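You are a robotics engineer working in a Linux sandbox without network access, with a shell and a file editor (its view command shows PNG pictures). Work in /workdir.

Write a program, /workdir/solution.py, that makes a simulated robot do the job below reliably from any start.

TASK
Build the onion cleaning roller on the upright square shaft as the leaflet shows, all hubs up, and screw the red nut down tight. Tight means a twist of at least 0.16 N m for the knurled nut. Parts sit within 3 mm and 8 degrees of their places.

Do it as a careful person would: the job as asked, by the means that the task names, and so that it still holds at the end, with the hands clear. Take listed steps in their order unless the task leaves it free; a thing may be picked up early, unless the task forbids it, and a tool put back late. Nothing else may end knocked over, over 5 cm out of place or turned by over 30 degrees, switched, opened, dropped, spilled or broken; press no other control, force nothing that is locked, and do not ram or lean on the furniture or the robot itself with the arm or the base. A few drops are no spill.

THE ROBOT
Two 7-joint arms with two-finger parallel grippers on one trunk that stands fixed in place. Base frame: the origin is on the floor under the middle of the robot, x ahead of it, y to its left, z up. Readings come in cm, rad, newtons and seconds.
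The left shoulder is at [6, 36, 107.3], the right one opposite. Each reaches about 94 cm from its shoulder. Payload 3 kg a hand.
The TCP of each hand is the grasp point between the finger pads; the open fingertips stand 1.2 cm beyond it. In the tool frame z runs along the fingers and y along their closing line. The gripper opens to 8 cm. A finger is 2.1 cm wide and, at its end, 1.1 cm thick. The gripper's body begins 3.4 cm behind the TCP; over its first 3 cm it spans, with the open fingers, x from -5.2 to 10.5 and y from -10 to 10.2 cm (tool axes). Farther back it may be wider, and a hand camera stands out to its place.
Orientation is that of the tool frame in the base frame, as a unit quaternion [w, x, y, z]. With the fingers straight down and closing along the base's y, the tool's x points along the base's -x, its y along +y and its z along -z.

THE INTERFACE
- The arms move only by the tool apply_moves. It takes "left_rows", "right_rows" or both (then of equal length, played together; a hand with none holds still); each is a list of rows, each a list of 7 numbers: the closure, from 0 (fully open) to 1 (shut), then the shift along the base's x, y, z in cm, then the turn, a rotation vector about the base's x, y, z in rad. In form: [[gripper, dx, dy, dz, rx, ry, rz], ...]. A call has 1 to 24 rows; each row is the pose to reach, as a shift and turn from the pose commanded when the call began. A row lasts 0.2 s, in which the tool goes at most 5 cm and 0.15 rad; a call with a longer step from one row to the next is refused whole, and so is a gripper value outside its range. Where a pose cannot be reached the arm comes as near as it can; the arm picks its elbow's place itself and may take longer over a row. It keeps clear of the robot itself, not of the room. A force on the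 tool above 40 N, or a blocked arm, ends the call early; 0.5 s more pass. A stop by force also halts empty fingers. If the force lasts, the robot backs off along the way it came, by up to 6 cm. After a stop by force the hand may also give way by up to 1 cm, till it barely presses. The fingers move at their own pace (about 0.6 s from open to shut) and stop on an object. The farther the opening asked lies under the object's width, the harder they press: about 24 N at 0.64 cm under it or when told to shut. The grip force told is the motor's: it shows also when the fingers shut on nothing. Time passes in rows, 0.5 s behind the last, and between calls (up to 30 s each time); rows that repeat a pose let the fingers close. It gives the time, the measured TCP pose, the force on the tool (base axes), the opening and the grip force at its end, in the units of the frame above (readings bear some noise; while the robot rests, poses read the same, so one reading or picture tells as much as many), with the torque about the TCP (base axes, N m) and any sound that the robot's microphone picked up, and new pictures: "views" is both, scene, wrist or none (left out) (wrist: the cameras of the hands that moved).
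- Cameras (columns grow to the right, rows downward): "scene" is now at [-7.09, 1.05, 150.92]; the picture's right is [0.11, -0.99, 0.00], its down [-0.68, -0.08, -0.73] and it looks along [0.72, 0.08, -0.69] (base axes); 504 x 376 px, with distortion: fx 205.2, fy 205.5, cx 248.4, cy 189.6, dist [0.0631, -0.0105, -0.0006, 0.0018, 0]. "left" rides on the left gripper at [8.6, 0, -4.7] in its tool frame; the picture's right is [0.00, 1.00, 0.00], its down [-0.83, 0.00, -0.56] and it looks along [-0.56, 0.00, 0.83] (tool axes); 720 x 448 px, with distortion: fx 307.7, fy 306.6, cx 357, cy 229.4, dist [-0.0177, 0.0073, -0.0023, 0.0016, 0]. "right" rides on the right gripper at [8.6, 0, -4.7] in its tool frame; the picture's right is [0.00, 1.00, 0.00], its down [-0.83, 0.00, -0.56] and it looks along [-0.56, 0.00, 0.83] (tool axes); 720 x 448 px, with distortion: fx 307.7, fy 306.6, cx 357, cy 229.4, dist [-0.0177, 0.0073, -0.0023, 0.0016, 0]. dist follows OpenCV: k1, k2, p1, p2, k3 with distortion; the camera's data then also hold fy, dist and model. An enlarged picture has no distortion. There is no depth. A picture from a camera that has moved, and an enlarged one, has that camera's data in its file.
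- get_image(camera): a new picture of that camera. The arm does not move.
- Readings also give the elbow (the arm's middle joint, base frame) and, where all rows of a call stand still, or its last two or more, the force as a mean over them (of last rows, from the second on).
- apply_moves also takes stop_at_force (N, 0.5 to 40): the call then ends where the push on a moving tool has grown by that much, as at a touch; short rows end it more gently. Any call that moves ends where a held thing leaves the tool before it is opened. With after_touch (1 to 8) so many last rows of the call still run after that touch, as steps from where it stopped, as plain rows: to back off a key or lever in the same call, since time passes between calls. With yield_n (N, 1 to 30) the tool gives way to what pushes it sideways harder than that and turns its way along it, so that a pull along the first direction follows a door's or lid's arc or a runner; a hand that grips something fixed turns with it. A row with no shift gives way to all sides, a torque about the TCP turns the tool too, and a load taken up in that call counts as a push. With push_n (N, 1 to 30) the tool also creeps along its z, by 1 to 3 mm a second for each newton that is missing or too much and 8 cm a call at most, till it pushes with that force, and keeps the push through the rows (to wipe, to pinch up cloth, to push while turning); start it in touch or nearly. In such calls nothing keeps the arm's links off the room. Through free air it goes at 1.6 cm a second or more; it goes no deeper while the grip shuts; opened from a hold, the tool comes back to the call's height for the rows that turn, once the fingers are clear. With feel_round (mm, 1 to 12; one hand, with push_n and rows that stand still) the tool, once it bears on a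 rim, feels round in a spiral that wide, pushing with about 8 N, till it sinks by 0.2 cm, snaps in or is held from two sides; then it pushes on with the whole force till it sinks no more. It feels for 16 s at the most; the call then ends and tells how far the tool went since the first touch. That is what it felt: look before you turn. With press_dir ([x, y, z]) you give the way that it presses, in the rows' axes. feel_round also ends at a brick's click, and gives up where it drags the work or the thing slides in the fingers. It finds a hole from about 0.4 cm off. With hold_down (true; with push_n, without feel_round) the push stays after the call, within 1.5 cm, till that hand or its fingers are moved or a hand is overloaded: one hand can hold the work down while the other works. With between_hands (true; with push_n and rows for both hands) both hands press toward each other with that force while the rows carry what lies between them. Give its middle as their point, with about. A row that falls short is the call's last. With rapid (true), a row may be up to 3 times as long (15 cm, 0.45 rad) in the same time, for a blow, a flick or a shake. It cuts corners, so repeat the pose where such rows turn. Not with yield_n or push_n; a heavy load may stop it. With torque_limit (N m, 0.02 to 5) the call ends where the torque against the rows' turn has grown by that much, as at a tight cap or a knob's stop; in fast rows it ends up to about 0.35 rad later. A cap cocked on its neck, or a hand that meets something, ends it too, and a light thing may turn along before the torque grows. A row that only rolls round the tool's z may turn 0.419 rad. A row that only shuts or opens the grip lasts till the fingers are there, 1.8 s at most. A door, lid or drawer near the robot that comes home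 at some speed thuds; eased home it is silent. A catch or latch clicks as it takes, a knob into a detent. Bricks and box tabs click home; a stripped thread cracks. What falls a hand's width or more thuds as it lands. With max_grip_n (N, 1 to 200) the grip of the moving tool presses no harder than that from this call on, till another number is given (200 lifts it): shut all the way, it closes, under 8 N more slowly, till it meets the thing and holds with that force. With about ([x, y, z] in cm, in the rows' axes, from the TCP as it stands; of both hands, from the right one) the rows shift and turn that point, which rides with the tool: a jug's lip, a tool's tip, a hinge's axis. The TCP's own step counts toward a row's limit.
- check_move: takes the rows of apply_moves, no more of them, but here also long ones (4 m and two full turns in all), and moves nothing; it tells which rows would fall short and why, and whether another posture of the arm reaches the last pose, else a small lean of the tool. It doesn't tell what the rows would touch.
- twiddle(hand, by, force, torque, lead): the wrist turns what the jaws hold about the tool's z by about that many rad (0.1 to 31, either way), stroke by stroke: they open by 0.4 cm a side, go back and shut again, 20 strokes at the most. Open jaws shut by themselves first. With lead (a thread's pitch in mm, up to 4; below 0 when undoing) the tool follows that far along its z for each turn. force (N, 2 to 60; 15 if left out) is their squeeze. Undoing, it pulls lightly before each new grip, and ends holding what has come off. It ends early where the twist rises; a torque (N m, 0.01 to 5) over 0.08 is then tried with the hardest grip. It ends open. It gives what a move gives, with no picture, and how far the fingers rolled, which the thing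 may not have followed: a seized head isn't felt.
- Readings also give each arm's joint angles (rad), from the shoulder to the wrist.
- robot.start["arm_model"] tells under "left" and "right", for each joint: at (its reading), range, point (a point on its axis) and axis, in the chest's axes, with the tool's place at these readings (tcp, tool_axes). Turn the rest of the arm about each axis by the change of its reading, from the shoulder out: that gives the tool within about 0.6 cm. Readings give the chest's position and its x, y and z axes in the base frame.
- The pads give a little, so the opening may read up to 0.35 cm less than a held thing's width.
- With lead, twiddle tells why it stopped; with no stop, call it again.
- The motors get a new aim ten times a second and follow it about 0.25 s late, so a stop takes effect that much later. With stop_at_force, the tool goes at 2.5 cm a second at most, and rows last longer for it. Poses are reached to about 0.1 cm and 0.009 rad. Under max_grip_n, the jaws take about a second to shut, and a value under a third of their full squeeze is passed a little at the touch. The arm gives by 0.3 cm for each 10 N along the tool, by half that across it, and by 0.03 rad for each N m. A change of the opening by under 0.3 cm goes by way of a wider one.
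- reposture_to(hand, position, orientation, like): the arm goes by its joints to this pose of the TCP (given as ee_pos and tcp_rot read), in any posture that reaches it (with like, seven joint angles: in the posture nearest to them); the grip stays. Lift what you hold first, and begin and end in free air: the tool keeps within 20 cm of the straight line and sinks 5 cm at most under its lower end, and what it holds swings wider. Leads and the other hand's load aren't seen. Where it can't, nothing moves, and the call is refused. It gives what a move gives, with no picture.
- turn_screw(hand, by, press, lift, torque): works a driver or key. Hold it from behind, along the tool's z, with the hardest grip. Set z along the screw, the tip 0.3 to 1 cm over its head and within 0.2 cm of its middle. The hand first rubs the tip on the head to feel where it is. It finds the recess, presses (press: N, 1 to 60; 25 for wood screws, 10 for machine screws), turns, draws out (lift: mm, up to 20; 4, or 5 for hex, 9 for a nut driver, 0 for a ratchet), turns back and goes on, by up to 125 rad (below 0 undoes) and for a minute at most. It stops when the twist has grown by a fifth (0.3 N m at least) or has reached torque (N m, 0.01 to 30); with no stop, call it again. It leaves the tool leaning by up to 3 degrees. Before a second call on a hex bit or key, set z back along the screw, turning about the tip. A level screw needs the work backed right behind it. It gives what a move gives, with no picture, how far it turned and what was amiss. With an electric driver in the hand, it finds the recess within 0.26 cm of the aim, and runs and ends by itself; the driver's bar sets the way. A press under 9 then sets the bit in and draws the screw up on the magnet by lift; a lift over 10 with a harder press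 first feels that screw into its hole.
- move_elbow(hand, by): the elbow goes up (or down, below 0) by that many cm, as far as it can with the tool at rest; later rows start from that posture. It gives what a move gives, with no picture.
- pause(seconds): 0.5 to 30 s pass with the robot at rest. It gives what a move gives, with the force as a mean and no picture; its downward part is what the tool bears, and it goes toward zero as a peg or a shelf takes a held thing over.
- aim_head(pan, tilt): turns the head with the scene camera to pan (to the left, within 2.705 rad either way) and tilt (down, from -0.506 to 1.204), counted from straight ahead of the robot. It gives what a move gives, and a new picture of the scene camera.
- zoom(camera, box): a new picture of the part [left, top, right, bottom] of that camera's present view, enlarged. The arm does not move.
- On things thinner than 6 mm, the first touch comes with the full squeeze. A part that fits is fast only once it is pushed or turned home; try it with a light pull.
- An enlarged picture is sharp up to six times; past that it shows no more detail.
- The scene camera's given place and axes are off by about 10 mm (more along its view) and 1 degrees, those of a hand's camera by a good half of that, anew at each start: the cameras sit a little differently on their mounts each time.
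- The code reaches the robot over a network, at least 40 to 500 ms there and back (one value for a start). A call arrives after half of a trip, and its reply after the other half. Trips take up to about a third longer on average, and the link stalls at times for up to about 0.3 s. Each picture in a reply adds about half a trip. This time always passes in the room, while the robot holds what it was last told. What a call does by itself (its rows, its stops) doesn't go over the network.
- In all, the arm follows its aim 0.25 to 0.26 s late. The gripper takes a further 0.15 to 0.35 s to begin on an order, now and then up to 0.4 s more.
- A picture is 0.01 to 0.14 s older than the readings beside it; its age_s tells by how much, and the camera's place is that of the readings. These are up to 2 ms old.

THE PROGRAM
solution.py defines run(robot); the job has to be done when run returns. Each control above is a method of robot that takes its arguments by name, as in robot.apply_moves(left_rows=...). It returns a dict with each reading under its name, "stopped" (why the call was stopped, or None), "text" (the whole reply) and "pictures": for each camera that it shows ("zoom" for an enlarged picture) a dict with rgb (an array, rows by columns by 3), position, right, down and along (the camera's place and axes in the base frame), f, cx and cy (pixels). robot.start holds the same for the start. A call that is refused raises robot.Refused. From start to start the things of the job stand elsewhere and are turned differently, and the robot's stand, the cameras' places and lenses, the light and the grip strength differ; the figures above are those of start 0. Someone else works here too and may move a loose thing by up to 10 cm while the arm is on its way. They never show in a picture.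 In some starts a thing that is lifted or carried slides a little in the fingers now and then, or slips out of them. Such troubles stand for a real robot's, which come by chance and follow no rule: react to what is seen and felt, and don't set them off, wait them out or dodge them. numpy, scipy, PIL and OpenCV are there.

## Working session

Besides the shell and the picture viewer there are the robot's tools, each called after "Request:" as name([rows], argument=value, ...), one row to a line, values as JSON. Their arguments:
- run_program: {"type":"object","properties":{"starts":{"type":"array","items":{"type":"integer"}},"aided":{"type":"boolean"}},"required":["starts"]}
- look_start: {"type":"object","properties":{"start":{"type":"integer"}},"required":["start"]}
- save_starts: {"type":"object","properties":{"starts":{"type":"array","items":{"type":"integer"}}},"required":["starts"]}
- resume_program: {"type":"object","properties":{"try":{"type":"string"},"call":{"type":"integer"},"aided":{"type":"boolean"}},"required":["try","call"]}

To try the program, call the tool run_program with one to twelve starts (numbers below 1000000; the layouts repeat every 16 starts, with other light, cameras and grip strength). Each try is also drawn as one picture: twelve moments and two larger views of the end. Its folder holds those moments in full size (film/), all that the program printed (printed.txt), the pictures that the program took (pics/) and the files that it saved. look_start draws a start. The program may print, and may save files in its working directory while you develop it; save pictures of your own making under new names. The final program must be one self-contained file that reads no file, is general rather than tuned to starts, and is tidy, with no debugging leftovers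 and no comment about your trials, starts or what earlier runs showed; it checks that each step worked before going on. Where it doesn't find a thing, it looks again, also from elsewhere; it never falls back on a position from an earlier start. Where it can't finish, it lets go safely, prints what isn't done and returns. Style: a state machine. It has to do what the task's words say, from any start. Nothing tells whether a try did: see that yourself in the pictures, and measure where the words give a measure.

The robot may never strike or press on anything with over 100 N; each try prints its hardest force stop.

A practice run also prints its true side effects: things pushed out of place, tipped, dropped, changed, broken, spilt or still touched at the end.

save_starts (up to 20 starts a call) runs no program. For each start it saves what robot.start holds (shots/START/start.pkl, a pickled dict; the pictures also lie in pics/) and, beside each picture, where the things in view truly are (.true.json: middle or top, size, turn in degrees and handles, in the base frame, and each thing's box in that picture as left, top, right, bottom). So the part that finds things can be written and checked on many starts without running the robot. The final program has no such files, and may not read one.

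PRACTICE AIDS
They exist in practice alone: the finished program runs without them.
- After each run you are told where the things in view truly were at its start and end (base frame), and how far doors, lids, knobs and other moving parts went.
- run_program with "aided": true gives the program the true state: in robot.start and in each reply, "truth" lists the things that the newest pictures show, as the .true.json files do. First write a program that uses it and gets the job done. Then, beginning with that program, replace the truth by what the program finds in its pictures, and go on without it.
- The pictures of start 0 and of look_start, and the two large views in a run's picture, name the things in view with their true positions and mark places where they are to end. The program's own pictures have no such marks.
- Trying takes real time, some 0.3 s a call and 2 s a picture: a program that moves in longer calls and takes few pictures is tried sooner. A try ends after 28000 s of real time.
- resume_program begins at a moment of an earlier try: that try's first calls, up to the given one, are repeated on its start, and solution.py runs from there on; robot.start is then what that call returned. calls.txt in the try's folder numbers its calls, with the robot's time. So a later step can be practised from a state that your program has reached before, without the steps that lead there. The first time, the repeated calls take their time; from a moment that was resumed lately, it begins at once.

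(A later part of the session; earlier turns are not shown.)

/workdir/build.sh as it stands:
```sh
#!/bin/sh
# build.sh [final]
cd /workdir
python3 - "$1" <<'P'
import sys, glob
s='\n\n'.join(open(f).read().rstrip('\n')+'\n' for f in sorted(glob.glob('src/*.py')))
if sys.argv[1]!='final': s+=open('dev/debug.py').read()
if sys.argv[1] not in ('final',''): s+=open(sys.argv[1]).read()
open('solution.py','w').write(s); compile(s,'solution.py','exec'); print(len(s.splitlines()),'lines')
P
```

```bash
cd /workdir && cat src/60_job.py
```

```text
# ----------------------------------------------------------------------------- the job

class State(Enum):
    FIND_SHAFT = auto()
    SURVEY = auto()
    APPROACH = auto()
    DRAG = auto()
    GRIP = auto()
    CARRY = auto()
    SET_DOWN = auto()
    THREAD = auto()
    SET_NUT = auto()
    TIGHTEN = auto()
    CHECK = auto()
    DONE = auto()


TRIES = {State.FIND_SHAFT: 5, State.SURVEY: 6, State.APPROACH: 20, State.CARRY: 24}     # for each step


class Stuck(Exception):
    """The job cannot go on."""


class Job:
    """The state machine; each state is the method of its name and returns the next state."""

    def __init__(self, robot):
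        self.robot = robot
        self.hands = [Hand(robot, name) for name in HANDS]
        self.hand = None            # the working hand
        self.room = None
        self.views = []             # the pictures in which the shaft is sought
        self.step = 0
        self.tries = Counter()
        self.part = None            # the part that is being fetched
        self.contact = None         # the pose that grips it
        self.taken_from = None      # the part and the pose at which it left the table
        self.held = None            # its place and axes in the tool frame, while it is held
        self.over_shaft = None      # the pose that holds it over the shaft
        self.fitted = False         # whether it was felt to go on the shaft
        self.unseen = False         # whether it was then not seen there
        self.nut_height = None

    def run(self, state=State.FIND_SHAFT):
        while state is not State.DONE:
            self.tries[state] += 1
            if self.tries[state] > TRIES.get(state, 8):
                raise Stuck(f"{state.name.lower()} did not succeed")
            state = getattr(self, state.name.lower())()

    def give_up(self):
        """Puts down what is held and takes the hand away."""
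        if self.held is not None:
            self.set_down()
        if self.hand is not None:
            self.rest(self.hand)

    @property
    def kind(self):
        return STEPS[self.step]

    @property
    def seat(self):
        """The height at which this step's part belongs."""
        return SEAT + sum(kind.height for kind in STEPS[:self.step])

    @property
    def opening(self):
        return 2 * (self.kind.grip_radius + FINGER_GAP)

    # ------------------------------------------------------------------ moving about

    def other(self, hand):
        return self.hands[1 - self.hands.index(hand)]

    def by_distance(self, point):
        return sorted(self.hands, key=lambda hand: np.linalg.norm(hand.arm.shoulder - point))

    def rest_pose(self, hand):
        return np.r_[hand.arm.shoulder[:2] + [38, 0], self.room.table + TRAVEL + 12, 0, 0, 0]

    def rest(self, hand):
        pose = self.rest_pose(hand)
        pose[3] = min(hand.yaws(0.1), key=lambda yaw: abs(wrap(yaw)))
        hand.follow([aloft(hand.pose, self.room.table + TRAVEL), pose])

    def rehearse(self, hand, costs, board_gap=1.2):
        idle = self.rest_pose(self.other(hand))[:3] + 10 * UP
        return Rehearsal(hand, self.room, idle, costs, board_gap)

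    def reach(self, poses, costs):
        """Takes the empty hand to the best of these poses; tells whether it got there."""
        way = self.rehearse(self.hand, costs).travel(poses, finger_balls(OPENING)).best()
        return way is not None and self.hand.follow(way)

    def use(self, hand):
        """Makes this the working hand, with the other at rest and its camera calibrated."""
        if hand is not self.hand:
            self.rest(self.other(hand))
            self.hand = hand
        if hand.shaft is None:
            self.calibrate_camera()
        self.room.foot, self.room.yaw = hand.shaft

    # ------------------------------------------------------------------ looking

    def calibrate_camera(self):
        """Looks at the base plate's screws from the poses that tell most about the camera's mount."""
        hand, room, sightings = self.hand, self.room, []
        random, count = np.random.default_rng(0), 600
        middle, known = room.on_shaft(SCREW_TOP), np.eye(9)
        hand.aim_fingers(OPENING)
        for _ in range(16):
            bold = min(len(sightings) + 2, 4) / 4
            poses = viewpoints(middle, random.choice(hand.yaws(0.1), count),
                               random.uniform(-0.55, 0.55, (count, 3)) * [bold, bold, 0],
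                               random.uniform((-0.6, -0.45, 1), (0.6, 0.1, 1), (count, 3)),
                               random.uniform(30, 46, count))
            eyes = poses[:, :3] + tool_axes(poses) @ CAMERA_PLACE - middle
            poses = poses[(poses[:, 2] > room.table + TRAVEL + 4 * (len(sightings) < 3))
                          & (np.hypot(eyes[:, 0], eyes[:, 1]) < 0.6 * bold * eyes[:, 2])]
            screws = middle + CORNERS * SCREW_HALF
            doubt = np.trace(np.linalg.inv(known + information(poses, screws)), axis1=1, axis2=2)
            if not self.reach(poses, 8 * np.log(doubt)):
                continue
            view = hand.look_close(middle, 20 if len(sightings) < 3 else 18)
            found = find_screws(view, middle)
            if len(found) < 3:
                continue
            sightings.append((view, found))
            known = known + information(hand.measured[None], screws)[0]
            hand.mount, middle, yaw, misfit = calibrate(sightings, middle)
            if len(sightings) >= 6 and misfit < 0.5:
                hand.shaft = middle - UP * SCREW_TOP, yaw
                return
        raise Stuck(f"the {hand.name} camera could not measure the shaft's base plate")

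    def look_down_at(self, point, height):
        """A picture of the table round a point, from as straight above as the arm allows."""
        hand = self.hand
        hand.aim_fingers(OPENING)
        yaws, leans, aims = combinations(hand.yaws(0.3), (0.0, 0.3, 0.6), (-0.35, 0.0))
        poses = viewpoints(point, yaws, turn_z(yaws)[:, :, 1] * leans[:, None],
                           np.c_[0 * aims, aims, 1 + 0 * aims], height)
        self.reach(poses, 4 * np.abs(leans - aims - 0.6) - aims)
        return hand.look()

    def inspect(self, part, view):
        """The part as measured in a near picture, or None where it has gone."""
        room, hand = self.room, self.hand
        seen = find_parts(view, room, part.place, 9, hand.opening)
        room.parts.remove(part)
        room.parts = distinct(seen, room.parts)
        for found in seen:
            if found.kind is part.kind and np.linalg.norm(found.place - part.place) < 1.8:
                found.place, found.axes, _ = fit_part(
                    view, part.kind, found.place, np.eye(3), (0.9, 0.9, 0, 0, 0, np.pi / 4),
                    hidden=view.fingers(hand.opening))
                return found
        return None

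    def measure_held(self):
        """Measures where the part sits in the fingers; it may have slid down or swung."""
        hand, kind, (place, axes) = self.hand, self.kind, self.held
        view = hand.look_close(hand.measured[:3] + tool_axes(hand.measured) @ (place + axes[:, 2]), 8)
        tcp, tool = view.tool()
        pose = tcp + tool @ place - 0.25 * UP, tool @ axes
        for spread in ((0.6, 0.1, 0.7, 0.01, 0.2, 0.3), (0.9, 0.1, 0.9, 0.01, 0.6, 0.5)):
            place, axes, score = fit_part(view, kind, *pose, spread, tool, view.fingers(hand.opening))
            if score > 0.35:
                break
        self.held = (place - tcp) @ tool, tool.T @ axes

    def find_on_shaft(self):
        """The part as it is seen in its seat or on top of the shaft, or None."""
        hand, room, kind = self.hand, self.room, self.kind
        view = hand.look_close(room.on_shaft(self.seat + kind.height), 12)
        hidden = view.fingers(hand.opening)
        place, axes, _ = fit_part(view, kind, room.on_shaft(self.seat + 0.2), turn_z(room.yaw),
                                  (0.06, 0.06, 0.9, 0, 0, 0.03), hidden=hidden)
        seated = colour_share(view, room, kind, place) > (0.35 if self.fitted else 0.6)
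        if seated and (self.fitted or self.seat > SQUARE_TOP - 2):
            return Part(kind, place, axes=axes)
        view = hand.look_close(room.on_shaft(STUD_TOP), 12)
        top, turned, score = fit_part(view, kind, room.on_shaft(SQUARE_TOP + 0.2), np.eye(3),
                                      (0.5, 0.5, 1.0, 0.15, 0.15, np.pi / 4), hidden=view.fingers(hand.opening))
        if score > 0.4 and colour_share(view, room, kind, top) > 0.6:
            return Part(kind, top, axes=turned)
        return Part(kind, place, axes=axes) if seated else None

    # ------------------------------------------------------------------ choosing ways

    def plan_grip(self, hand, part, on_shaft=False):
        yaws, leans = combinations(hand.yaws(0.15), LEANS)
        poses, fingers = grip_poses(part.kind, part.place, yaws, leans), finger_balls(self.opening)
        rehearsal = self.rehearse(hand, 3 * leans).travel(backed_off(poses, HOVER), fingers)
        return rehearsal.go(poses, fingers, part, on_shaft).best()

    def plan_drag(self, hand, part):
        """A way to draw a part toward the table's middle; at best to where it can be gripped."""
        room, fingers, ways = self.room, finger_balls(OPENING), []
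        yaws, leans, sides = combinations(hand.yaws(0.1), (0.2, 0.3, 0.4, 0.5, 0.6, 0.7), (-1, 1))
        inward = room.inward(part.place, 1) - part.place
        for distance, angle in zip(*combinations((8, 5), (0, 0.35, -0.35, 0.7, -0.7, 1.05, -1.05))):
            shift = turn_z(angle) @ inward * distance
            if not room.is_free(part.place + np.outer((0.3, 0.65, 1), shift), part):
                continue
            poses = touch_poses(drag_point(part, shift), yaws, leans, sides)
            rehearsal = self.rehearse(hand, leans, board_gap=0.3)     # the hand will feel its way down
            rehearsal.travel(backed_off(raised(poses, 1), HOVER), fingers)
            for pose in (raised(poses, 1), poses, poses + np.r_[shift, 0, 0, 0]):
                rehearsal.go(pose, fingers, part)
            if rehearsal.best() is None:
                continue
            ways.append(rehearsal.best())
            part.place = part.place + shift
            helps = self.plan_grip(hand, part) is not None
            part.place = part.place - shift
            if helps:
                return ways[-1]
        return ways[0] if ways else None

    def plan_threading(self):
        """A way that holds the part upright over the shaft, its bore lined up, and then lowers it."""
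        hand, kind, (place, axes) = self.hand, self.kind, self.held
        now = tool_axes(hand.pose) @ axes
        first, count = (self.room.yaw, 4) if kind.square else (np.arctan2(now[1, 0], now[0, 0]), 16)
        tools = turn_z(first + np.arange(count) * 2 * np.pi / count) @ axes.T
        poses = np.array([pose_of(self.room.on_shaft(STUD_TOP + 2) - tool @ place, tool) for tool in tools])
        poses[:, 3] = hand.pose[3] + wrap(poses[:, 3] - hand.pose[3])
        poses = np.concatenate([poses + [0, 0, 0, turns * 2 * np.pi, 0, 0] for turns in (-1, 0, 1)])
        poses = poses[np.abs(poses[:, 3] - hand.yaws(0.1).mean()) < 3.7]
        there = apart(poses, hand.pose) < 3
        in_hand = np.r_[finger_balls(hand.opening), part_balls(kind, place, axes)]
        rehearsal = self.rehearse(hand, -2.0 * there).travel(poses, in_hand)
        return rehearsal.go(raised(poses, -6.5), in_hand, on_shaft=True).best()

    # ------------------------------------------------------------------ holding

    def holds(self):
        return abs(self.hand.opening - 2 * self.kind.grip_radius + 0.13) < 0.3

    def let_go(self):
        self.hand.set_fingers(self.opening)
        self.held = None

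    def held_height(self):
        """The height of the held part's underside over the table."""
        pose = self.hand.measured
        return pose[2] + tool_axes(pose)[2] @ self.held[0] - self.room.table

    def lower_to(self, height, stride, force, give_way=False):
        """Lowers the held part, from where the hand was pushed to if it is to give way.

        Tells whether it got there untouched.
        """
        goal = raised(self.hand.pose, height - self.held_height())
        if give_way:
            goal[:2] = self.hand.measured[:2]
        return self.hand.follow([goal], stride, stop_at_force=force)

    # ------------------------------------------------------------------ the states

    def find_shaft(self):
        """Finds the base plate and the leaflet in the first pictures, or by looking round."""
        attempt = self.tries[State.FIND_SHAFT]
        if attempt == 1:
            pictures = list(self.robot.start["pictures"].values())
        else:
            pan = (0.0, 0.7, -0.7, 0.0)[attempt - 2]
            pictures = [self.robot.aim_head(pan=pan, tilt=0.8)["pictures"]["scene"]]
            for hand in self.hands:
                hand.follow([np.r_[hand.arm.shoulder[:2] + [42, 0], hand.pose[2], pan, 0, 0.1 * attempt]])
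                pictures.append(hand.look().picture)
        self.views = self.views[-3:] + [View(picture) for picture in pictures]
        plate = find_plate(self.views)
        board = None if plate is None else find_board(self.views, plate - UP * PLATE_TOP)
        if board is None:
            return State.FIND_SHAFT
        self.room = Room(plate - UP * PLATE_TOP, board)
        self.use(self.by_distance(plate)[0])
        return State.SURVEY

    def survey(self):
        """Lists the loose parts; each new survey looks from other places."""
        room, seen, views = self.room, [], []
        deep, wide = ((0, 21), (-10, 27), (10, 29))[(self.tries[State.SURVEY] - 1) % 3]
        spots = [room.middle + deep * room.back + side * wide * np.cross(room.back, UP) for side in (-1, 0, 1)]
        for spot in sorted(spots, key=lambda spot: self.by_distance(spot)[0] is not self.hand):
            self.use(self.by_distance(spot)[0])
            views.append(self.look_down_at(spot, 42))
            seen += find_parts(views[-1], room, spot, 27, self.hand.opening)
        room.parts = distinct(seen)
        room.board = find_board(views, room.foot, room.board)
        return State.APPROACH

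    def approach(self):
        """Chooses a part and a way to it, goes over it and measures it."""
        parts = sorted((part for part in self.room.parts if part.kind is self.kind),
                       key=lambda part: np.linalg.norm(part.place - self.room.foot))
        for part, hand in ((part, hand) for part in parts for hand in self.by_distance(part.place)):
            way = self.plan_grip(hand, part)
            if way is not None:
                break
        else:
            self.part = parts[self.tries[State.SURVEY] % len(parts)] if parts else None
            return State.DRAG if parts else State.SURVEY
        calibrated = hand.shaft is not None
        self.use(hand)
        hand.aim_fingers(self.opening)
        if not (calibrated and hand.follow(way[:3])):
            return State.APPROACH
        self.part = self.inspect(part, hand.look())
        if self.part is None or np.linalg.norm(self.part.place - part.place) > 0.8:
            return State.APPROACH
        self.contact = way[3] + np.r_[self.part.place - part.place, 0, 0, 0]
        return State.GRIP

    def drag(self):
        """Presses a fingertip on a part that cannot be gripped where it lies, and draws it nearer."""
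        self.use(self.by_distance(self.part.place)[0])
        hand, part = self.hand, self.inspect(self.part, self.look_down_at(self.part.place, 34))
        if part is None:
            return State.APPROACH
        way = self.plan_drag(hand, part)
        if way is None:
            return State.SURVEY
        hover, above, touch, end = way[2:]
        if hand.follow(way[:2]) and all(hand.follow([pose], 0.5, stop_at_force=6) for pose in (hover, above)):
            hand.follow([touch], stride=0.15, stop_at_force=3)
            hand.follow([hand.pose + end - touch], stride=0.5, push_n=4, press_dir=[0, 0, -1])
            hand.reset()
            part.place = part.place + (hand.pose - touch)[:3] * [1, 1, 0]
            hand.follow([raised(hand.pose, 1.5), hand.pose + hover - touch])
        else:
            hand.follow([aloft(hover, hand.pose[2])], stride=1.0)
        return State.APPROACH

    def grip(self):
        hand, part = self.hand, self.part
        down = (hand.follow([backed_off(self.contact, 2.4)])
                and hand.follow([self.contact], stride=0.4, stop_at_force=6))
        if not (down and hand.set_fingers(0) and self.holds()):
            self.let_go()
            hand.follow([backed_off(self.contact, HOVER)])
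            return State.APPROACH if part in self.room.parts else State.CHECK
        tool = tool_axes(hand.measured)
        self.held = (part.place - hand.measured[:3]) @ tool * [1, 0, 1], tool.T @ part.axes
        if part in self.room.parts:
            self.room.parts.remove(part)
            self.taken_from = part, self.contact
        hand.follow([backed_off(self.contact, HOVER / 2)])
        return State.CARRY

    def carry(self):
        """Takes the part over the shaft and lines it up, as it is seen to sit in the fingers."""
        hand = self.hand
        if not self.holds():
            self.let_go()
            return State.CHECK
        way = self.plan_threading()
        if way is None:
            return State.SET_DOWN
        if hand.follow(way[:-1]) and self.holds():
            self.measure_held()
            way = self.plan_threading()
            if way is not None and apart(way[-2], hand.pose) < 0.9:
                self.over_shaft = way[-2]
                return State.SET_NUT if self.kind is NUT else State.THREAD
        return State.CARRY

    def set_down(self):
        """Puts the part back where it was taken from, to be gripped anew."""
        hand, height, (part, contact) = self.hand, self.room.table + TRAVEL, self.taken_from
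        hover = backed_off(contact, HOVER)
        hand.follow([aloft(hand.pose, height), aloft(hover, height), hover, backed_off(contact, 2.4)])
        hand.follow([contact], stride=0.3, stop_at_force=4)
        self.let_go()
        hand.follow([hover])
        self.room.parts.append(part)
        return State.APPROACH

    def thread(self):
        """Lowers the part on the shaft as far as the hand's palm allows, and lets it slide home."""
        hand, (place, axes) = self.hand, self.held
        palm = (PALM + place[2] - 0.6) / -axes[2, 2]
        release = max(self.seat + 0.1, STUD_TOP - palm, SQUARE_TOP - self.kind.height - 1.2)
        deep_enough = max(release + 0.3, SQUARE_TOP - 0.9)
        if hand.follow([raised(self.over_shaft, -1.0)]) and self.lower_to(SQUARE_TOP + 0.8, 0.5, 6):
            for touches in range(4):    # at each touch the shaft's taper draws the hand to the middle
                if (self.lower_to(release, 0.25, 8, touches > 0) or self.held_height() < deep_enough
                        or not self.holds()):
                    break
        if self.holds() and self.held_height() > deep_enough:
            hand.follow([self.over_shaft], stride=1.0)
            return State.CARRY
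        self.fitted = self.holds()
        self.let_go()
        return State.CHECK

    def set_nut(self):
        """Sets the nut on the stud and feels that the stud is in its bore."""
        hand, on_stud = self.hand, STUD_TOP - 0.45
        if hand.follow([raised(self.over_shaft, -1.0)]):
            self.lower_to(self.seat, 0.12, 3)
        if self.holds() and on_stud < self.held_height() < STUD_TOP + 0.5:
            hand.play([hand.pose] * 5, push_n=6, press_dir=[0, 0, -1], feel_round=4)
            hand.reset()
        if not self.holds():
            return State.CARRY
        if self.held_height() > on_stud:
            hand.follow([self.over_shaft], stride=1.0)
            return State.CARRY
        self.nut_height, self.held = self.held_height(), None
        return State.TIGHTEN

    def tighten(self):
        """Turns the nut down, stroke by stroke, till the twist rises to what is asked."""
        hand, room = self.hand, self.room
        upright = np.r_[room.on_shaft(self.nut_height + 1.65), hand.pose[3], 0, 0]
        if hand.opening > self.opening - 0.5 or np.abs((upright - hand.pose) * [1, 1, 0.3, 5, 5, 5]).max() > 0.2:
            self.let_go()
            hand.follow([aloft(hand.pose, upright[2] + 2), raised(upright, 2)])
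            hand.follow([upright], stride=0.4, stop_at_force=6)
        for _ in range(6):
            reply = self.robot.twiddle(hand=hand.name, by=31, lead=THREAD_PITCH_MM, torque=TWIST)
            hand.read(reply)
            hand.reset()
            if reply["stopped"]:
                break
        self.fitted = "torque asked for" in (reply["stopped"] or "")
        self.let_go()
        return State.CHECK

    def check(self):
        """Looks whether the part lies in its seat; only then does the next step begin."""
        hand, room, kind = self.hand, self.room, self.kind
        height = room.table + TRAVEL + 1
        hand.follow([aloft(hand.pose, height)])
        if apart(hand.pose, np.r_[room.foot[:2], height, hand.pose[3], 0, 0]) > 3 or self.unseen:
            yaws = hand.yaws(0.3)
            self.reach(np.array([np.r_[room.foot[:2], height, yaw, 0, 0] for yaw in yaws]),
                       3 * np.abs(np.abs(yaws - hand.pose[3]) - 1.2 * self.unseen))
        part = self.find_on_shaft()
        self.unseen = part is None and self.fitted
        if part is None:
            return State.CHECK if self.fitted else State.SURVEY
        above = part.place[2] - room.table - self.seat
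        if kind is NUT and not (self.fitted and above < 0.4):
            self.nut_height = self.seat + above
            return State.TIGHTEN
        if above > 0.7:
            way = self.plan_grip(hand, part, on_shaft=True)
            hand.aim_fingers(self.opening)
            if way is None or not hand.follow(way[:3]):
                return State.CHECK
            self.part, self.contact, self.fitted = part, way[3], False
            return State.GRIP
        self.step, self.fitted = self.step + 1, False
        self.tries.clear()
        room.stack, room.stack_radius = self.seat, max(room.stack_radius, kind.radius)
        if self.step < len(STEPS):
            return State.APPROACH
        self.rest(hand)
        return State.DONE


def run(robot):
    job = Job(robot)
    try:
        job.run()
    except (Stuck, robot.Refused) as reason:
        print(f"Not done: {reason}. Still to fit: {', '.join(kind.name for kind in STEPS[job.step:])}.")
        job.give_up()
```

```bash
cd /workdir && cat dev/t4.py dev/t16.py dev/common.py dev/debug.py; nproc; ls dev runs
```

```text
from common import *
L=pickle.load(open('/workdir/dev/layouts.pkl','rb'))
class R: pass
for s in map(int,sys.argv[1:]):
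    r=R(); r.start=start(s); job=Job(r); P,B=L[s]; P=P.copy(); P[2]=74; B=B.copy(); B[2]=74
    room=job.room=Room(P,B)
    room.parts=[Part(KN[t['name']],np.r_[t['centre'][:2],74.],axes=turn_z(np.radians(t['yaw']))) for t in truth(s)]
    line=[]; t0=time.time()
    for step,kind in enumerate(STEPS):
        job.step=step; room.stack=job.seat; room.stack_radius=4.1 if step>2 else 2.9
        for k in range(4):
            parts=sorted((p for p in room.parts if p.kind is kind),key=lambda p:np.linalg.norm(p.place-room.foot))
            if not parts: line.append('(%s unseen)'%kind.name); p=None; break
            for h,p in ((h,p) for p in parts for h in job.by_distance(p.place)):
                res=job.plan_grip(h,p)
                if res: break
            if res:
                if res[-1][5]>0.1 or np.sign(h.arm.shoulder[1])!=np.sign(p.place[1]-P[1]): line.append('%s%s:%.1f/%.2f'%(h.name[0],p.place[:2].round().astype(int).tolist(),res[-1][3],res[-1][5]))
                break
            p=parts[0]; h=job.by_distance(p.place)[0]; t1=time.time(); res=job.plan_drag(h,p)
            if not res: line.append('**FAIL %s %s**'%(kind.name,p.place[:2])); break
            line.append('DRAG %s%s:%.1f/%.2f by %s (%.0fs)'%(h.name[0],p.place[:2].round().astype(int).tolist(),res[-1][3],res[-1][5],(res[-1]-res[-2])[:2],time.time()-t1)); p.place=p.place+(res[-1]-res[-2])[:3]
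        if p: room.parts.remove(p)
    print(s,round(time.time()-t0),' '.join(line),flush=True)
from common import *
L=pickle.load(open('/workdir/dev/layouts.pkl','rb'))
class R: pass
s,kind,xy,step=(14,YELLOW,(92.8,-43.6),8)
r=R(); r.start=start(s); job=Job(r); P,B=L[s]; P=P.copy(); P[2]=74; B=B.copy(); B[2]=74
room=job.room=Room(P,B)
job.step=step; room.stack=job.seat; room.stack_radius=4.1
t=[t for t in truth(s) if t['centre'][0]==92.8][0]
p=Part(kind,np.r_[xy,74.],axes=turn_z(np.radians(t['yaw']))); room.parts=[p,Part(BLUE,np.r_[91.9,-25.3,74])]
h=job.by_distance(p.place)[0]; op=8
inward=room.inward(p.place,1)-p.place
for a in (0,-.35,-.7,-1.05,-1.3):
    sh=turn_z(a)@inward*8; print(a,sh,room.is_free(p.place+np.outer((.3,.65,1),sh),p),drag_point(p,sh)-p.place)
print(board_points(B,-21,0),board_points(B,21,0))
for k in range(8):
    pt=p.place+p.axes@turn_z(k*np.pi/4)@[2.85,-2,0.6]
    if pt[1]<p.place[1]: continue
    yaws,leans,sides=combinations(h.yaws(.05),(.2,.25,.3,.35,.4,.45,.5,.55,.6),(-1,1))
    poses=touch_poses(pt,yaws,leans,sides)
    J=np.tile(h.joints,(len(poses),1)); last=np.tile(h.pose,(len(poses),1)); minsl=np.ones(len(poses)); minb=np.ones(len(poses))*9
    hov=backed_off(raised(poses,1),7)
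    for w in (aloft(hov,104.4),hov,poses):
        for st in leg(last,w,3.5,.25):
            J=h.arm.toward(h.arm.toward(J,st),st); minsl=np.minimum(minsl,h.arm.slack(J,st))
            c,rad=h.arm.balls(J,finger_balls(op)); minb=np.minimum(minb,(room.board_distance(c)-rad).min(1))
        last=w
        if w is hov: hb=minb.copy()
    sl=h.arm.slack(J,poses); 
    BD=room.board_distance(c)-rad; bd=BD.min(1); fx=(room.fixture_distance(c)-rad).min(1); tb=(c[:,16:,2]-74-rad[16:]).min(1)
    sc=np.minimum(np.minimum(minsl*6,minb-.4),np.minimum(fx-.8,tb-1))
    print(pt-p.place,(sc>0).sum())
    for i in np.argsort(-sc)[:3]:
        if sc[i]>-6: print('    yaw %.2f side %d lean %.2f slack %.2f/%.2f board hover %.1f min %.1f end %.1f (ball %d) shaft %.1f table %.1f'%(yaws[i],sides[i],leans[i],minsl[i],sl[i],hb[i],minb[i],bd[i],BD[i].argmin(),fx[i],tb[i]),J[i])
import sys, glob, pickle, json, time, types, os
import numpy as np, cv2
np.set_printoptions(precision=2, suppress=True, linewidth=170)
src=''.join(open(f).read()+'\n\n' for f in sorted(glob.glob('/workdir/src/*.py')))
S=types.ModuleType('S'); sys.modules['S']=S; exec(compile(src,'S','exec'),S.__dict__)
globals().update({k:v for k,v in S.__dict__.items() if not k.startswith('__')})
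def start(s): return pickle.load(open('/workdir/shots/%d/start.pkl'%s,'rb'))
def truth(s):
    seen={}
    for c in ['scene','left','right']:
        for t in json.load(open('/workdir/shots/%d/pics/000_%s.true.json'%(s,c)))['things']: seen[tuple(t['centre'])]=t
    return list(seen.values())
KN={k.name:k for k in KINDS}
def rgb(log): return np.clip(np.exp(log)-10,0,255).astype('u1')
def sheet(ims,cols,out='/workdir/v/a.png'):
    h=max(i.shape[0] for i in ims); w=max(i.shape[1] for i in ims); rows=(len(ims)+cols-1)//cols
    M=np.zeros((rows*h,cols*w,3),np.uint8)
    for k,i in enumerate(ims): M[k//cols*h:k//cols*h+i.shape[0],k%cols*w:k%cols*w+i.shape[1]]=i
    cv2.imwrite(out,M[...,::-1])
def draw(view,kind,place,axes,hidden=None,col=(0,255,0)):
    im=np.ascontiguousarray(view.picture['rgb']).copy()
    if im.mean()<90: im=np.clip(im*1.5,0,255).astype('u1')
    if hidden is not None: im[hidden]=im[hidden]//2+np.array([60,0,60],'u1')
    eye=axes.T@(view.place-place)
    point,tangent,face,wall=np.moveaxis(OUTLINES[kind],1,0)
    vis=np.zeros(len(point),bool)
    for n in (face,wall): vis|=n@eye>np.sum(point*n,-1)+0.1
    for u in view.project(point[vis]@axes.T+place): cv2.circle(im,(int(u[0]*16),int(u[1]*16)),20,col,-1,cv2.LINE_AA,4)
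    return im
def log(run):
    d=glob.glob('/workdir/runs/%s*'%run)[0]
    return pickle.load(open(d+'/log.pkl','rb'))
def vw(e):
    p=dict(e['pic']); p['rgb']=cv2.imdecode(p.pop('png'),1); return View(p,e['mount'])
def tr(e,name,place):
    c=[t for t in e['truth'] or [] if t['name']==name]
    return min(c,key=lambda t:np.linalg.norm(np.array(t['centre'])-place)) if c else None


# ---- DEBUG ----
import pickle as _pk, time as _time, traceback as _tb
np.set_printoptions(legacy="1.25", precision=2, suppress=True, linewidth=200)
_LOG = []; _TXT = open('log.txt', 'w'); _N = [0]; _T = [0.0]; _JOB = [None]; _TRUTH = [None]
def _say(*a):
    print('%4d %6.1f' % (_N[0], _T[0]), *a, file=_TXT); _TXT.flush()
def _pack(view):
    p = dict(view.picture); p['png'] = cv2.imencode('.jpg', np.asarray(p.pop('rgb'), np.uint8), [1, 96])[1]; return p
_CMD = {}
def _meas(h, r):
    w, x, y, z = r[h + '_tcp_rot']; return np.array(r[h + '_ee_pos']), Rotation.from_quat([x, y, z, w]).as_matrix()
def _err(h, rows, r):
    p, R = _CMD[h]; m, M = _meas(h, r); row = np.array(rows[-1])
    if r['stopped'] and 'measured one' in r['stopped']: _CMD[h] = m, M
    elif r['stopped'] and "row's line" in r['stopped']:
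        d = row[1:4] / np.linalg.norm(row[1:4]); _CMD[h] = p + d * ((m - p) @ d), R
    else: _CMD[h] = p + row[1:4], turn(row[4:]) @ R
    p, R = _CMD[h]
    return np.r_[m - p, np.degrees(rotation_vector(M @ R.T))]
class _Spy:
    def __init__(s, robot):
        for h in HANDS: _CMD[h] = _meas(h, robot.start)
        s.r = robot; s.start = robot.start; s.Refused = robot.Refused
    def __getattr__(s, name):
        def call(**kw):
            r = getattr(s.r, name)(**kw); _N[0] += 1; _T[0] = r.get('t', _T[0]) or _T[0]
            if r.get('truth'): _TRUTH[0] = r['truth']
            if name == 'apply_moves':
                h = 'left' if 'left_rows' in kw else 'right'
                _say('   move', h, len(kw[h + '_rows']), {k: v for k, v in kw.items() if 'rows' not in k}, r[h + '_ee_pos'], 'e', _err(h, kw[h + '_rows'], r), 'F', r[h + '_wrist_force'], 'w', r[h + '_gripper_width'], 'q', np.array(r[h + '_joint angles']), r['stopped'] or '', r.get('heard') or '')
            elif name not in ('zoom', 'get_image'):
                for h in HANDS:
                    if kw.get('hand') == h: _CMD[h] = _meas(h, r)
                _say('  ', name, kw, r['stopped'], ' | '.join(l for l in r['text'].split('\n') if not l.startswith(('left', 'right', 'chest', 'head', 'truth')))[:300])
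            return r
        return call
def _wrap(name):
    f = globals()[name]
    def g(*a, **k):
        t = _time.process_time(); r = f(*a, **k); job = _JOB[0]; dt = round(_time.process_time() - t, 1)
        e = dict(f=name, n=_N[0], step=job.step, state=job._state, truth=_TRUTH[0])
        if job.hand: e.update(hand=job.hand.name, mount=job.hand.mount.copy(), opening=job.hand.opening, foot=job.room.foot, yaw=job.room.yaw, board=job.room.board, stack=job.room.stack, stack_radius=job.room.stack_radius)
        if name == 'fit_part':
            e.update(pic=_pack(a[0]), kind=a[1].name, args=a[2:6], out=r); _LOG.append(e)
            _say('  fit', a[1].name, 'place', r[0], 'moved', r[0] - a[2], 'turn', np.degrees(rotation_vector(r[1] @ a[3].T)), 'score %.2f' % r[2], dt)
        elif name == 'find_parts':
            e.update(pic=_pack(a[0]), args=a[2:], out=[(p.kind.name, p.place, p.score) for p in r]); _LOG.append(e)
            _say('  parts', [(p.kind.name.split()[0], *p.place[:2].round(1).tolist(), round(float(p.score), 2)) for p in r], dt)
        elif name == 'colour_share':
            _say('  colour', r)
        elif name == 'find_screws':
            e.update(pic=_pack(a[0]), args=a[1:], out=r); _LOG.append(e); _say('  screws', len(r))
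        else: _say(' ', name, r, dt)
        return r
    globals()[name] = g
for _n in ('colour_share', 'fit_part', 'find_parts', 'find_screws', 'calibrate', 'find_board', 'find_plate'): _wrap(_n)
_CK = {}; _STOP = [99]
def _snap(job, name):
    r = job.room
    return _pk.dumps(dict(state=name, step=job.step, hand=job.hand.name, held=job.held,
        hands=[{k: v for k, v in h.__dict__.items() if k in ('mount', 'shaft', 'closure', 'pose')} for h in job.hands],
        room={k: v for k, v in r.__dict__.items() if k != 'parts'}, parts=[(p.kind.name, p.place, p.score) for p in r.parts],
        extra={k: v for k, v in job.__dict__.items() if isinstance(v, np.ndarray)}))
def _state(name):
    f = getattr(Job, name)
    def g(self, *a):
        if name in ('approach', 'survey', 'carry', 'set_nut', 'tighten', 'check', 'thread', 'grip'): _CK[_N[0]] = _snap(self, name)
        if self.step >= _STOP[0]: raise SystemExit
        _JOB[0] = self; self._state = name; _say(name.upper(), self.step, STEPS[min(self.step, 15)].name); return f(self, *a)
    setattr(Job, name, g)
for _s in State:
    if hasattr(Job, _s.name.lower()): _state(_s.name.lower())
_best = Rehearsal.best
def _b(self):
    r = _best(self); _say('   plan', len(self.alive), '/', len(self.costs), r and (round(self.least[self.alive[np.argmin((self.costs - self.least)[self.alive])]], 2), r[-1])); return r
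Rehearsal.best = _b
_run = run
def run(robot):
    t = _time.time()
    if 'arm_model' in robot.start:
        _pk.dump({**robot.start, 'pictures': {c: {**{k: v for k, v in p.items() if k != 'rgb'}, 'shape': p['rgb'].shape} for c, p in robot.start['pictures'].items()}}, open('first.pkl', 'wb'))
    try: _run(_Spy(robot))
    except SystemExit: pass
    except Exception: _tb.print_exc(); _say(_tb.format_exc())
    finally:
        _pk.dump(_LOG, open('log.pkl', 'wb')); _pk.dump(_CK, open('ck.pkl', 'wb')); print('calls', _N[0], 'sim', _T[0], 'real', round(_time.time() - t), 'cpu', round(_time.process_time()))
2
dev:
a1.py
a2.py
a3.py
a4.py
a5.py
a6.py
a7.py
a8.py
a9.py
common.py
debug.py
e1.py
e2.py
e3.py
geo.py
kin.py
layouts.pkl
lib.py
resume.py
stop3.py
t1.py
t10.py
t11.py
t12.py
t13.py
t14.py
t15.py
t16.py
t2.py
t3.py
t4.py
t5.py
t6.py
t7.py
t8.py
t9.py
x1.py

runs:
002_start1
003_start0
004_start0
005_start0
006_start0
007_start0
008_start0
009_start0
010_start1
010_start5
010_start8
011_start1
```

```bash
cd /workdir && ./build.sh && cd dev && timeout 500 python3 t4.py 8 14
```

```text
1504 lines
8 20 r[80, -8]:2.5/0.30 DRAG l[94, 31]:1.9/0.40 by [-7.71 -2.13] (6s) l[86, 29]:1.9/0.45 r[90, -26]:3.4/0.45
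14 33 r[78, -14]:-1.2/0.45 r[54, -15]:2.1/0.15 DRAG r[90, -11]:-1.5/0.60 by [-3.36 -3.7 ] (8s) r[87, -15]:2.7/0.30 r[48, -11]:0.6/0.00 r[81, -29]:-1.2/0.15 r[41, -8]:0.8/0.00 **FAIL yellow star [ 92.8 -43.6]** r[37, -18]:0.4/0.15 r[92, -25]:3.6/0.45 r[44, -27]:0.6/0.15 r[32, -11]:0.8/0.15 r[34, -38]:-0.1/0.30 r[36, -26]:0.3/0.45
```

Request:
run_program(starts=[8], aided=true)

```text
start 8: the program ran to its end; ended at 1014 s after 345 calls; force stops 0; side effects: none; picture: runs/012_start8/film.png
truly, at the start (base frame, cm): ball bearing middle [72.1, -10.1, 74.6], turned -94.0 degrees; end flange middle [80.4, -7.9, 74.6], turned -110.0 degrees; blue star middle [61.1, 16.5, 74.9], turned -75.0 degrees; white spacer middle [61.0, -6.0, 74.5], turned -63.0 degrees; yellow star middle [62.9, 30.0, 74.9], turned -77.0 degrees; white spacer middle [59.9, -12.4, 74.5], turned -98.0 degrees; blue star middle [75.5, 30.9, 74.9], turned -81.0 degrees; white spacer middle [61.2, -20.8, 74.5], turned -130.0 degrees; yellow star middle [94.1, 30.9, 74.9], turned -76.0 degrees; white spacer middle [59.8, -27.5, 74.5], turned -92.0 degrees; blue star middle [76.8, 19.5, 74.9], turned -95.0 degrees; end flange middle [80.1, -17.5, 74.6], turned -100.0 degrees; ball bearing middle [68.7, -17.5, 74.6], turned -106.0 degrees; white spacer middle [73.3, -24.4, 74.5], turned -86.0 degrees; drive pulley middle [90.5, -25.9, 74.8], turned -75.0 degrees; knurled nut middle [80.5, -26.7, 74.8], turned 95.0 degrees
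truly, at the end (base frame, cm): ball bearing middle [67.5, 4.0, 77.0], turned -51.0 degrees; end flange middle [67.5, 4.0, 78.2], turned -90.0 degrees; blue star middle [67.5, 4.0, 79.8], turned -92.0 degrees; yellow star middle [67.5, 4.0, 82.7], turned -90.0 degrees; white spacer middle [67.6, 4.0, 84.1], turned -75.0 degrees; blue star middle [67.5, 4.0, 91.3], turned -90.0 degrees; white spacer middle [67.5, 3.9, 87.0], turned -89.0 degrees; yellow star middle [67.5, 4.0, 88.4], turned -90.0 degrees; white spacer middle [67.5, 4.0, 95.2], turned -69.0 degrees; blue star middle [67.5, 4.0, 85.5], turned -90.0 degrees; end flange middle [67.5, 4.0, 92.8], turned -90.0 degrees; ball bearing middle [67.5, 3.9, 94.1], turned -83.0 degrees; white spacer middle [67.5, 4.0, 89.9], turned -64.0 degrees; drive pulley middle [67.5, 4.0, 96.6], turned -90.0 degrees; knurled nut middle [67.5, 4.0, 98.2], turned 118.0 degrees
calls 345 sim 1013.9 real 993 cpu 150
```

```bash
cd /workdir && grep -v "   move\|plan " runs/012_start8/log.txt | cut -c1-200 | awk '/^ *[0-9]+ +[0-9.]+ [A-Z_]+ /{printf "%s:%s(%s) ", $3,$4,$2} END{print ""}'; grep -n "DRAG" -A40 runs/012_start8/log.txt | grep -v "plan " | cut -c1-260 | head -50
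```

```text
FIND_SHAFT:0(0.0) SURVEY:0(43.1) APPROACH:0(103.0) GRIP:0(111.1) CARRY:0(120.0) CARRY:0(122.7) CHECK:0(124.0) SURVEY:0(127.7) APPROACH:0(149.1) GRIP:0(161.8) CARRY:0(171.3) THREAD:0(175.6) CHECK:0(185.5) APPROACH:1(187.4) APPROACH:1(194.3) GRIP:1(199.2) CARRY:1(208.8) THREAD:1(213.2) CHECK:1(223.5) APPROACH:2(225.4) GRIP:2(239.2) CARRY:2(249.1) THREAD:2(253.3) CHECK:2(264.4) APPROACH:3(266.3) GRIP:3(277.8) CARRY:3(286.7) THREAD:3(290.9) CHECK:3(302.0) APPROACH:4(303.9) GRIP:4(313.6) CARRY:4(323.7) THREAD:4(328.5) CHECK:4(339.4) APPROACH:5(341.3) GRIP:5(352.4) CARRY:5(361.2) THREAD:5(365.7) CHECK:5(379.2) APPROACH:6(381.1) GRIP:6(391.7) CARRY:6(401.9) THREAD:6(406.3) CHECK:6(416.8) APPROACH:7(418.7) GRIP:7(428.8) CARRY:7(437.7) THREAD:7(442.6) CHECK:7(452.3) APPROACH:8(454.2) GRIP:8(468.1) CARRY:8(478.4) SET_DOWN:8(478.4) APPROACH:8(489.4) DRAG:8(489.4) APPROACH:8(524.5) GRIP:8(529.9) CARRY:8(539.3) THREAD:8(544.5) CHECK:8(555.5) APPROACH:9(557.4) GRIP:9(569.3) CARRY:9(578.1) THREAD:9(583.2) CHECK:9(593.0) APPROACH:10(594.9) GRIP:10(605.2) CARRY:10(615.2) THREAD:10(620.2) CHECK:10(631.3) APPROACH:11(633.2) APPROACH:11(644.7) APPROACH:11(649.3) SURVEY:11(649.3) APPROACH:11(677.5) GRIP:11(690.7) CARRY:11(700.3) THREAD:11(705.1) CHECK:11(715.2) APPROACH:12(717.1) GRIP:12(723.4) CARRY:12(732.6) THREAD:12(737.2) CHECK:12(747.2) APPROACH:13(749.1) GRIP:13(756.1) CARRY:13(764.7) THREAD:13(770.0) CHECK:13(779.0) APPROACH:14(780.9) GRIP:14(790.9) CARRY:14(799.7) THREAD:14(804.9) CHECK:14(813.3) APPROACH:15(817.2) GRIP:15(823.6) CARRY:15(832.1) SET_NUT:15(837.3) TIGHTEN:15(847.0) CHECK:15(1007.4) 
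345: 200  489.4 DRAG 8 yellow star
347- 201  494.4    move left 17 {} [91.3, 34.61, 99.34] e [0.19 0.2  0.38 0.15 0.19 0.24] F [0.3, -0.6, -0.4] w 8.0 q [ 0.04  1.03 -0.25  0.82  0.81  1.08  1.85]  
348- 202  494.4   parts [('yellow', 94.0, 30.9, 0.92)] 0.3
349- 202  494.4   fit yellow star place [94.02 30.8  73.99] moved [-0.01 -0.07  0.  ] turn [ 0.    0.   13.74] score 0.83 2.0
355- 203  501.5    move left 10 {} [86.02, 28.76, 104.38] e [ 0.17  0.01  0.34  0.17  0.25 -0.03] F [0.3, -0.4, -0.1] w 8.0 q [ 0.2   0.9  -0.35  0.85  0.56  1.33  1.9 ]  
356- 204  506.2    move left 20 {'stop_at_force': 6} [86.09, 28.86, 94.59] e [ 0.24  0.1   0.4   0.17  0.25 -0.04] F [0.7, 0.4, -0.4] w 8.0 q [ 0.21  0.94 -0.32  1.01  0.58  1.13  1.82]  
357- 205  510.9    move left 20 {'stop_at_force': 6} [86.1, 28.9, 84.55] e [ 0.26  0.13  0.22  0.08  0.32 -0.07] F [0.0, -0.7, 0.0] w 8.0 q [ 0.23  1.09 -0.32  1.02  0.66  1.    1.75]  
358- 206  512.2    move left 3 {'stop_at_force': 6} [86.07, 28.84, 83.74] e [ 0.23  0.08  0.39  0.16  0.27 -0.07] F [-0.8, 0.3, -0.2] w 8.0 q [ 0.22  1.1  -0.32  1.02  0.66  0.99  1.75]  
359- 207  516.1    move left 16 {'stop_at_force': 6} [87.01, 27.04, 77.04] e [ 0.29  0.14  0.38  0.16  0.27 -0.08] F [-0.5, -0.2, -0.5] w 8.0 q [ 0.2   1.3  -0.29  0.81  0.65  0.97  1.8 ]  
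360- 208  518.2    move left 8 {'stop_at_force': 3} [87.01, 27.14, 76.26] e [ 0.29  0.25 -0.    0.16  0.27 -0.08] F [0.7, 0.6, 0.2] w 8.0 q [ 0.2   1.32 -0.28  0.79  0.65  0.96  1.8 ] stopped in row 7 (left hand): the force on the tool changed by as much as wa
361- 209  522.4    move left 17 {'push_n': 4, 'press_dir': [0, 0, -1]} [79.3, 25.03, 76.2] e [ 0.29  0.28 -0.06  0.33 -0.1  -0.01] F [0.7, -0.7, 3.3] w 7.98 q [ 0.31  0.99 -0.25  1.42  0.74  0.69  1.64]  
362- 210  524.5    move left 7 {} [78.26, 26.92, 83.56] e [ 0.14  0.3  -0.39  0.16  0.27 -0.08] F [0.4, -0.9, -0.7] w 7.95 q [ 0.33  0.81 -0.29  1.54  0.7   0.76  1.65]  
363- 210  524.5 APPROACH 8 yellow star
365- 211  529.9    move left 20 {} [85.62, 30.75, 83.12] e [ 0.07  0.13 -0.24 -0.    0.08  0.01] F [0.0, 0.4, 0.4] w 4.59 q [ 0.15  1.11 -0.25  0.99  0.6   1.03  1.6 ]  
366- 212  529.9   parts [('yellow', 86.4, 28.5, 0.89)] 0.3
367- 212  529.9   fit yellow star place [86.33 28.68 73.99] moved [-0.05  0.14  0.  ] turn [ 0.    0.   13.57] score 0.82 2.3
368- 212  529.9 GRIP 8 yellow star
369- 213  534.5    move left 5 {} [86.07, 29.26, 78.59] e [ 0.14  0.05 -0.38 -0.09  0.09  0.03] F [0.6, 0.3, 0.8] w 4.59 q [ 0.15  1.23 -0.23  0.88  0.6   1.01  1.62]  
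370- 214  536.5    move left 7 {'stop_at_force': 6} [86.37, 28.75, 76.43] e [ 0.22  0.17 -0.29  0.34  0.17  0.03] F [-0.3, -0.1, -0.6] w 4.59 q [ 0.14  1.31 -0.23  0.79  0.59  1.01  1.65]  
371- 215  537.8    move left 1 {} [86.36, 28.77, 76.39] e [ 0.21  0.19 -0.33  0.34  0.17  0.03] F [-0.3, -0.7, 0.3] w 3.01 q [ 0.14  1.31 -0.23  0.79  0.59  1.01  1.65]  
372- 216  539.3    move left 4 {} [86.13, 29.83, 79.73] e [ 0.3   0.26 -0.35  0.27  0.18  0.04] F [0.5, 0.3, -0.8] w 3.01 q [ 0.14  1.21 -0.23  0.89  0.59  1.02  1.63]  
373- 216  539.3 CARRY 8 yellow star
375- 217  544.5    move left 21 {} [67.5, 4.13, 103.34] e [ 0.22  0.29 -0.24  0.21  0.21  0.18] F [0.3, 0.7, 0.4] w 3.01 q [ 0.65  0.42 -0.27  1.65  0.45  1.    1.82]  
376- 218  544.5   fit yellow star place [ 67.44   4.1  100.81] moved [-0.02  0.05  0.14] turn [ 0.64 -0.22 -0.39] score 0.49 1.9
378- 218  544.5 THREAD 8 yellow star
379- 219  548.3    move left 4 {} [67.59, 4.04, 102.48] e [ 0.28  0.23 -0.2   0.36 -0.08  0.4 ] F [1.1, 0.4, -0.3] w 3.01 q [ 0.65  0.43 -0.26  1.66  0.46  0.98  1.81]  
380- 220  550.3    move left 6 {'stop_at_force': 6} [67.48, 4.04, 100.14] e [ 0.17  0.23 -0.26  0.44  0.    0.39] F [0.1, 0.2, -0.4] w 3.01 q [ 0.64  0.45 -0.25  1.69  0.48  0.93  1.79]  
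381- 221  554.2    move left 16 {'stop_at_force': 8} [67.55, 4.02, 96.36] e [ 0.24  0.21 -0.29  0.44  0.    0.39] F [-0.6, 1.3, -0.3] w 3.01 q [ 0.64  0.5  -0.24  1.71  0.51  0.86  1.76]  
382- 222  555.5    move left 1 {} [67.55, 4.02, 96.37] e [ 0.24  0.21 -0.28  0.36 -0.08  0.4 ] F [0.0, -0.3, 0.3] w 4.58 q [ 0.64  0.5  -0.24  1.71  0.51  0.86  1.76]  
383- 222  555.5 CHECK 8 yellow star
384- 223  557.4    move left 6 {} [67.62, 4.14, 105.27] e [ 0.31  0.33 -0.4   0.36 -0.08  0.4 ] F [0.3, -0.1, 0.4] w 4.58 q [ 0.64  0.4  -0.26  1.62  0.43  1.03  1.84]  
385- 224  557.4   fit yellow star place [67.49  3.9  87.62] moved [ 0.01 -0.06 -0.17] turn [0.   0.   0.05] score 0.63 1.9
```

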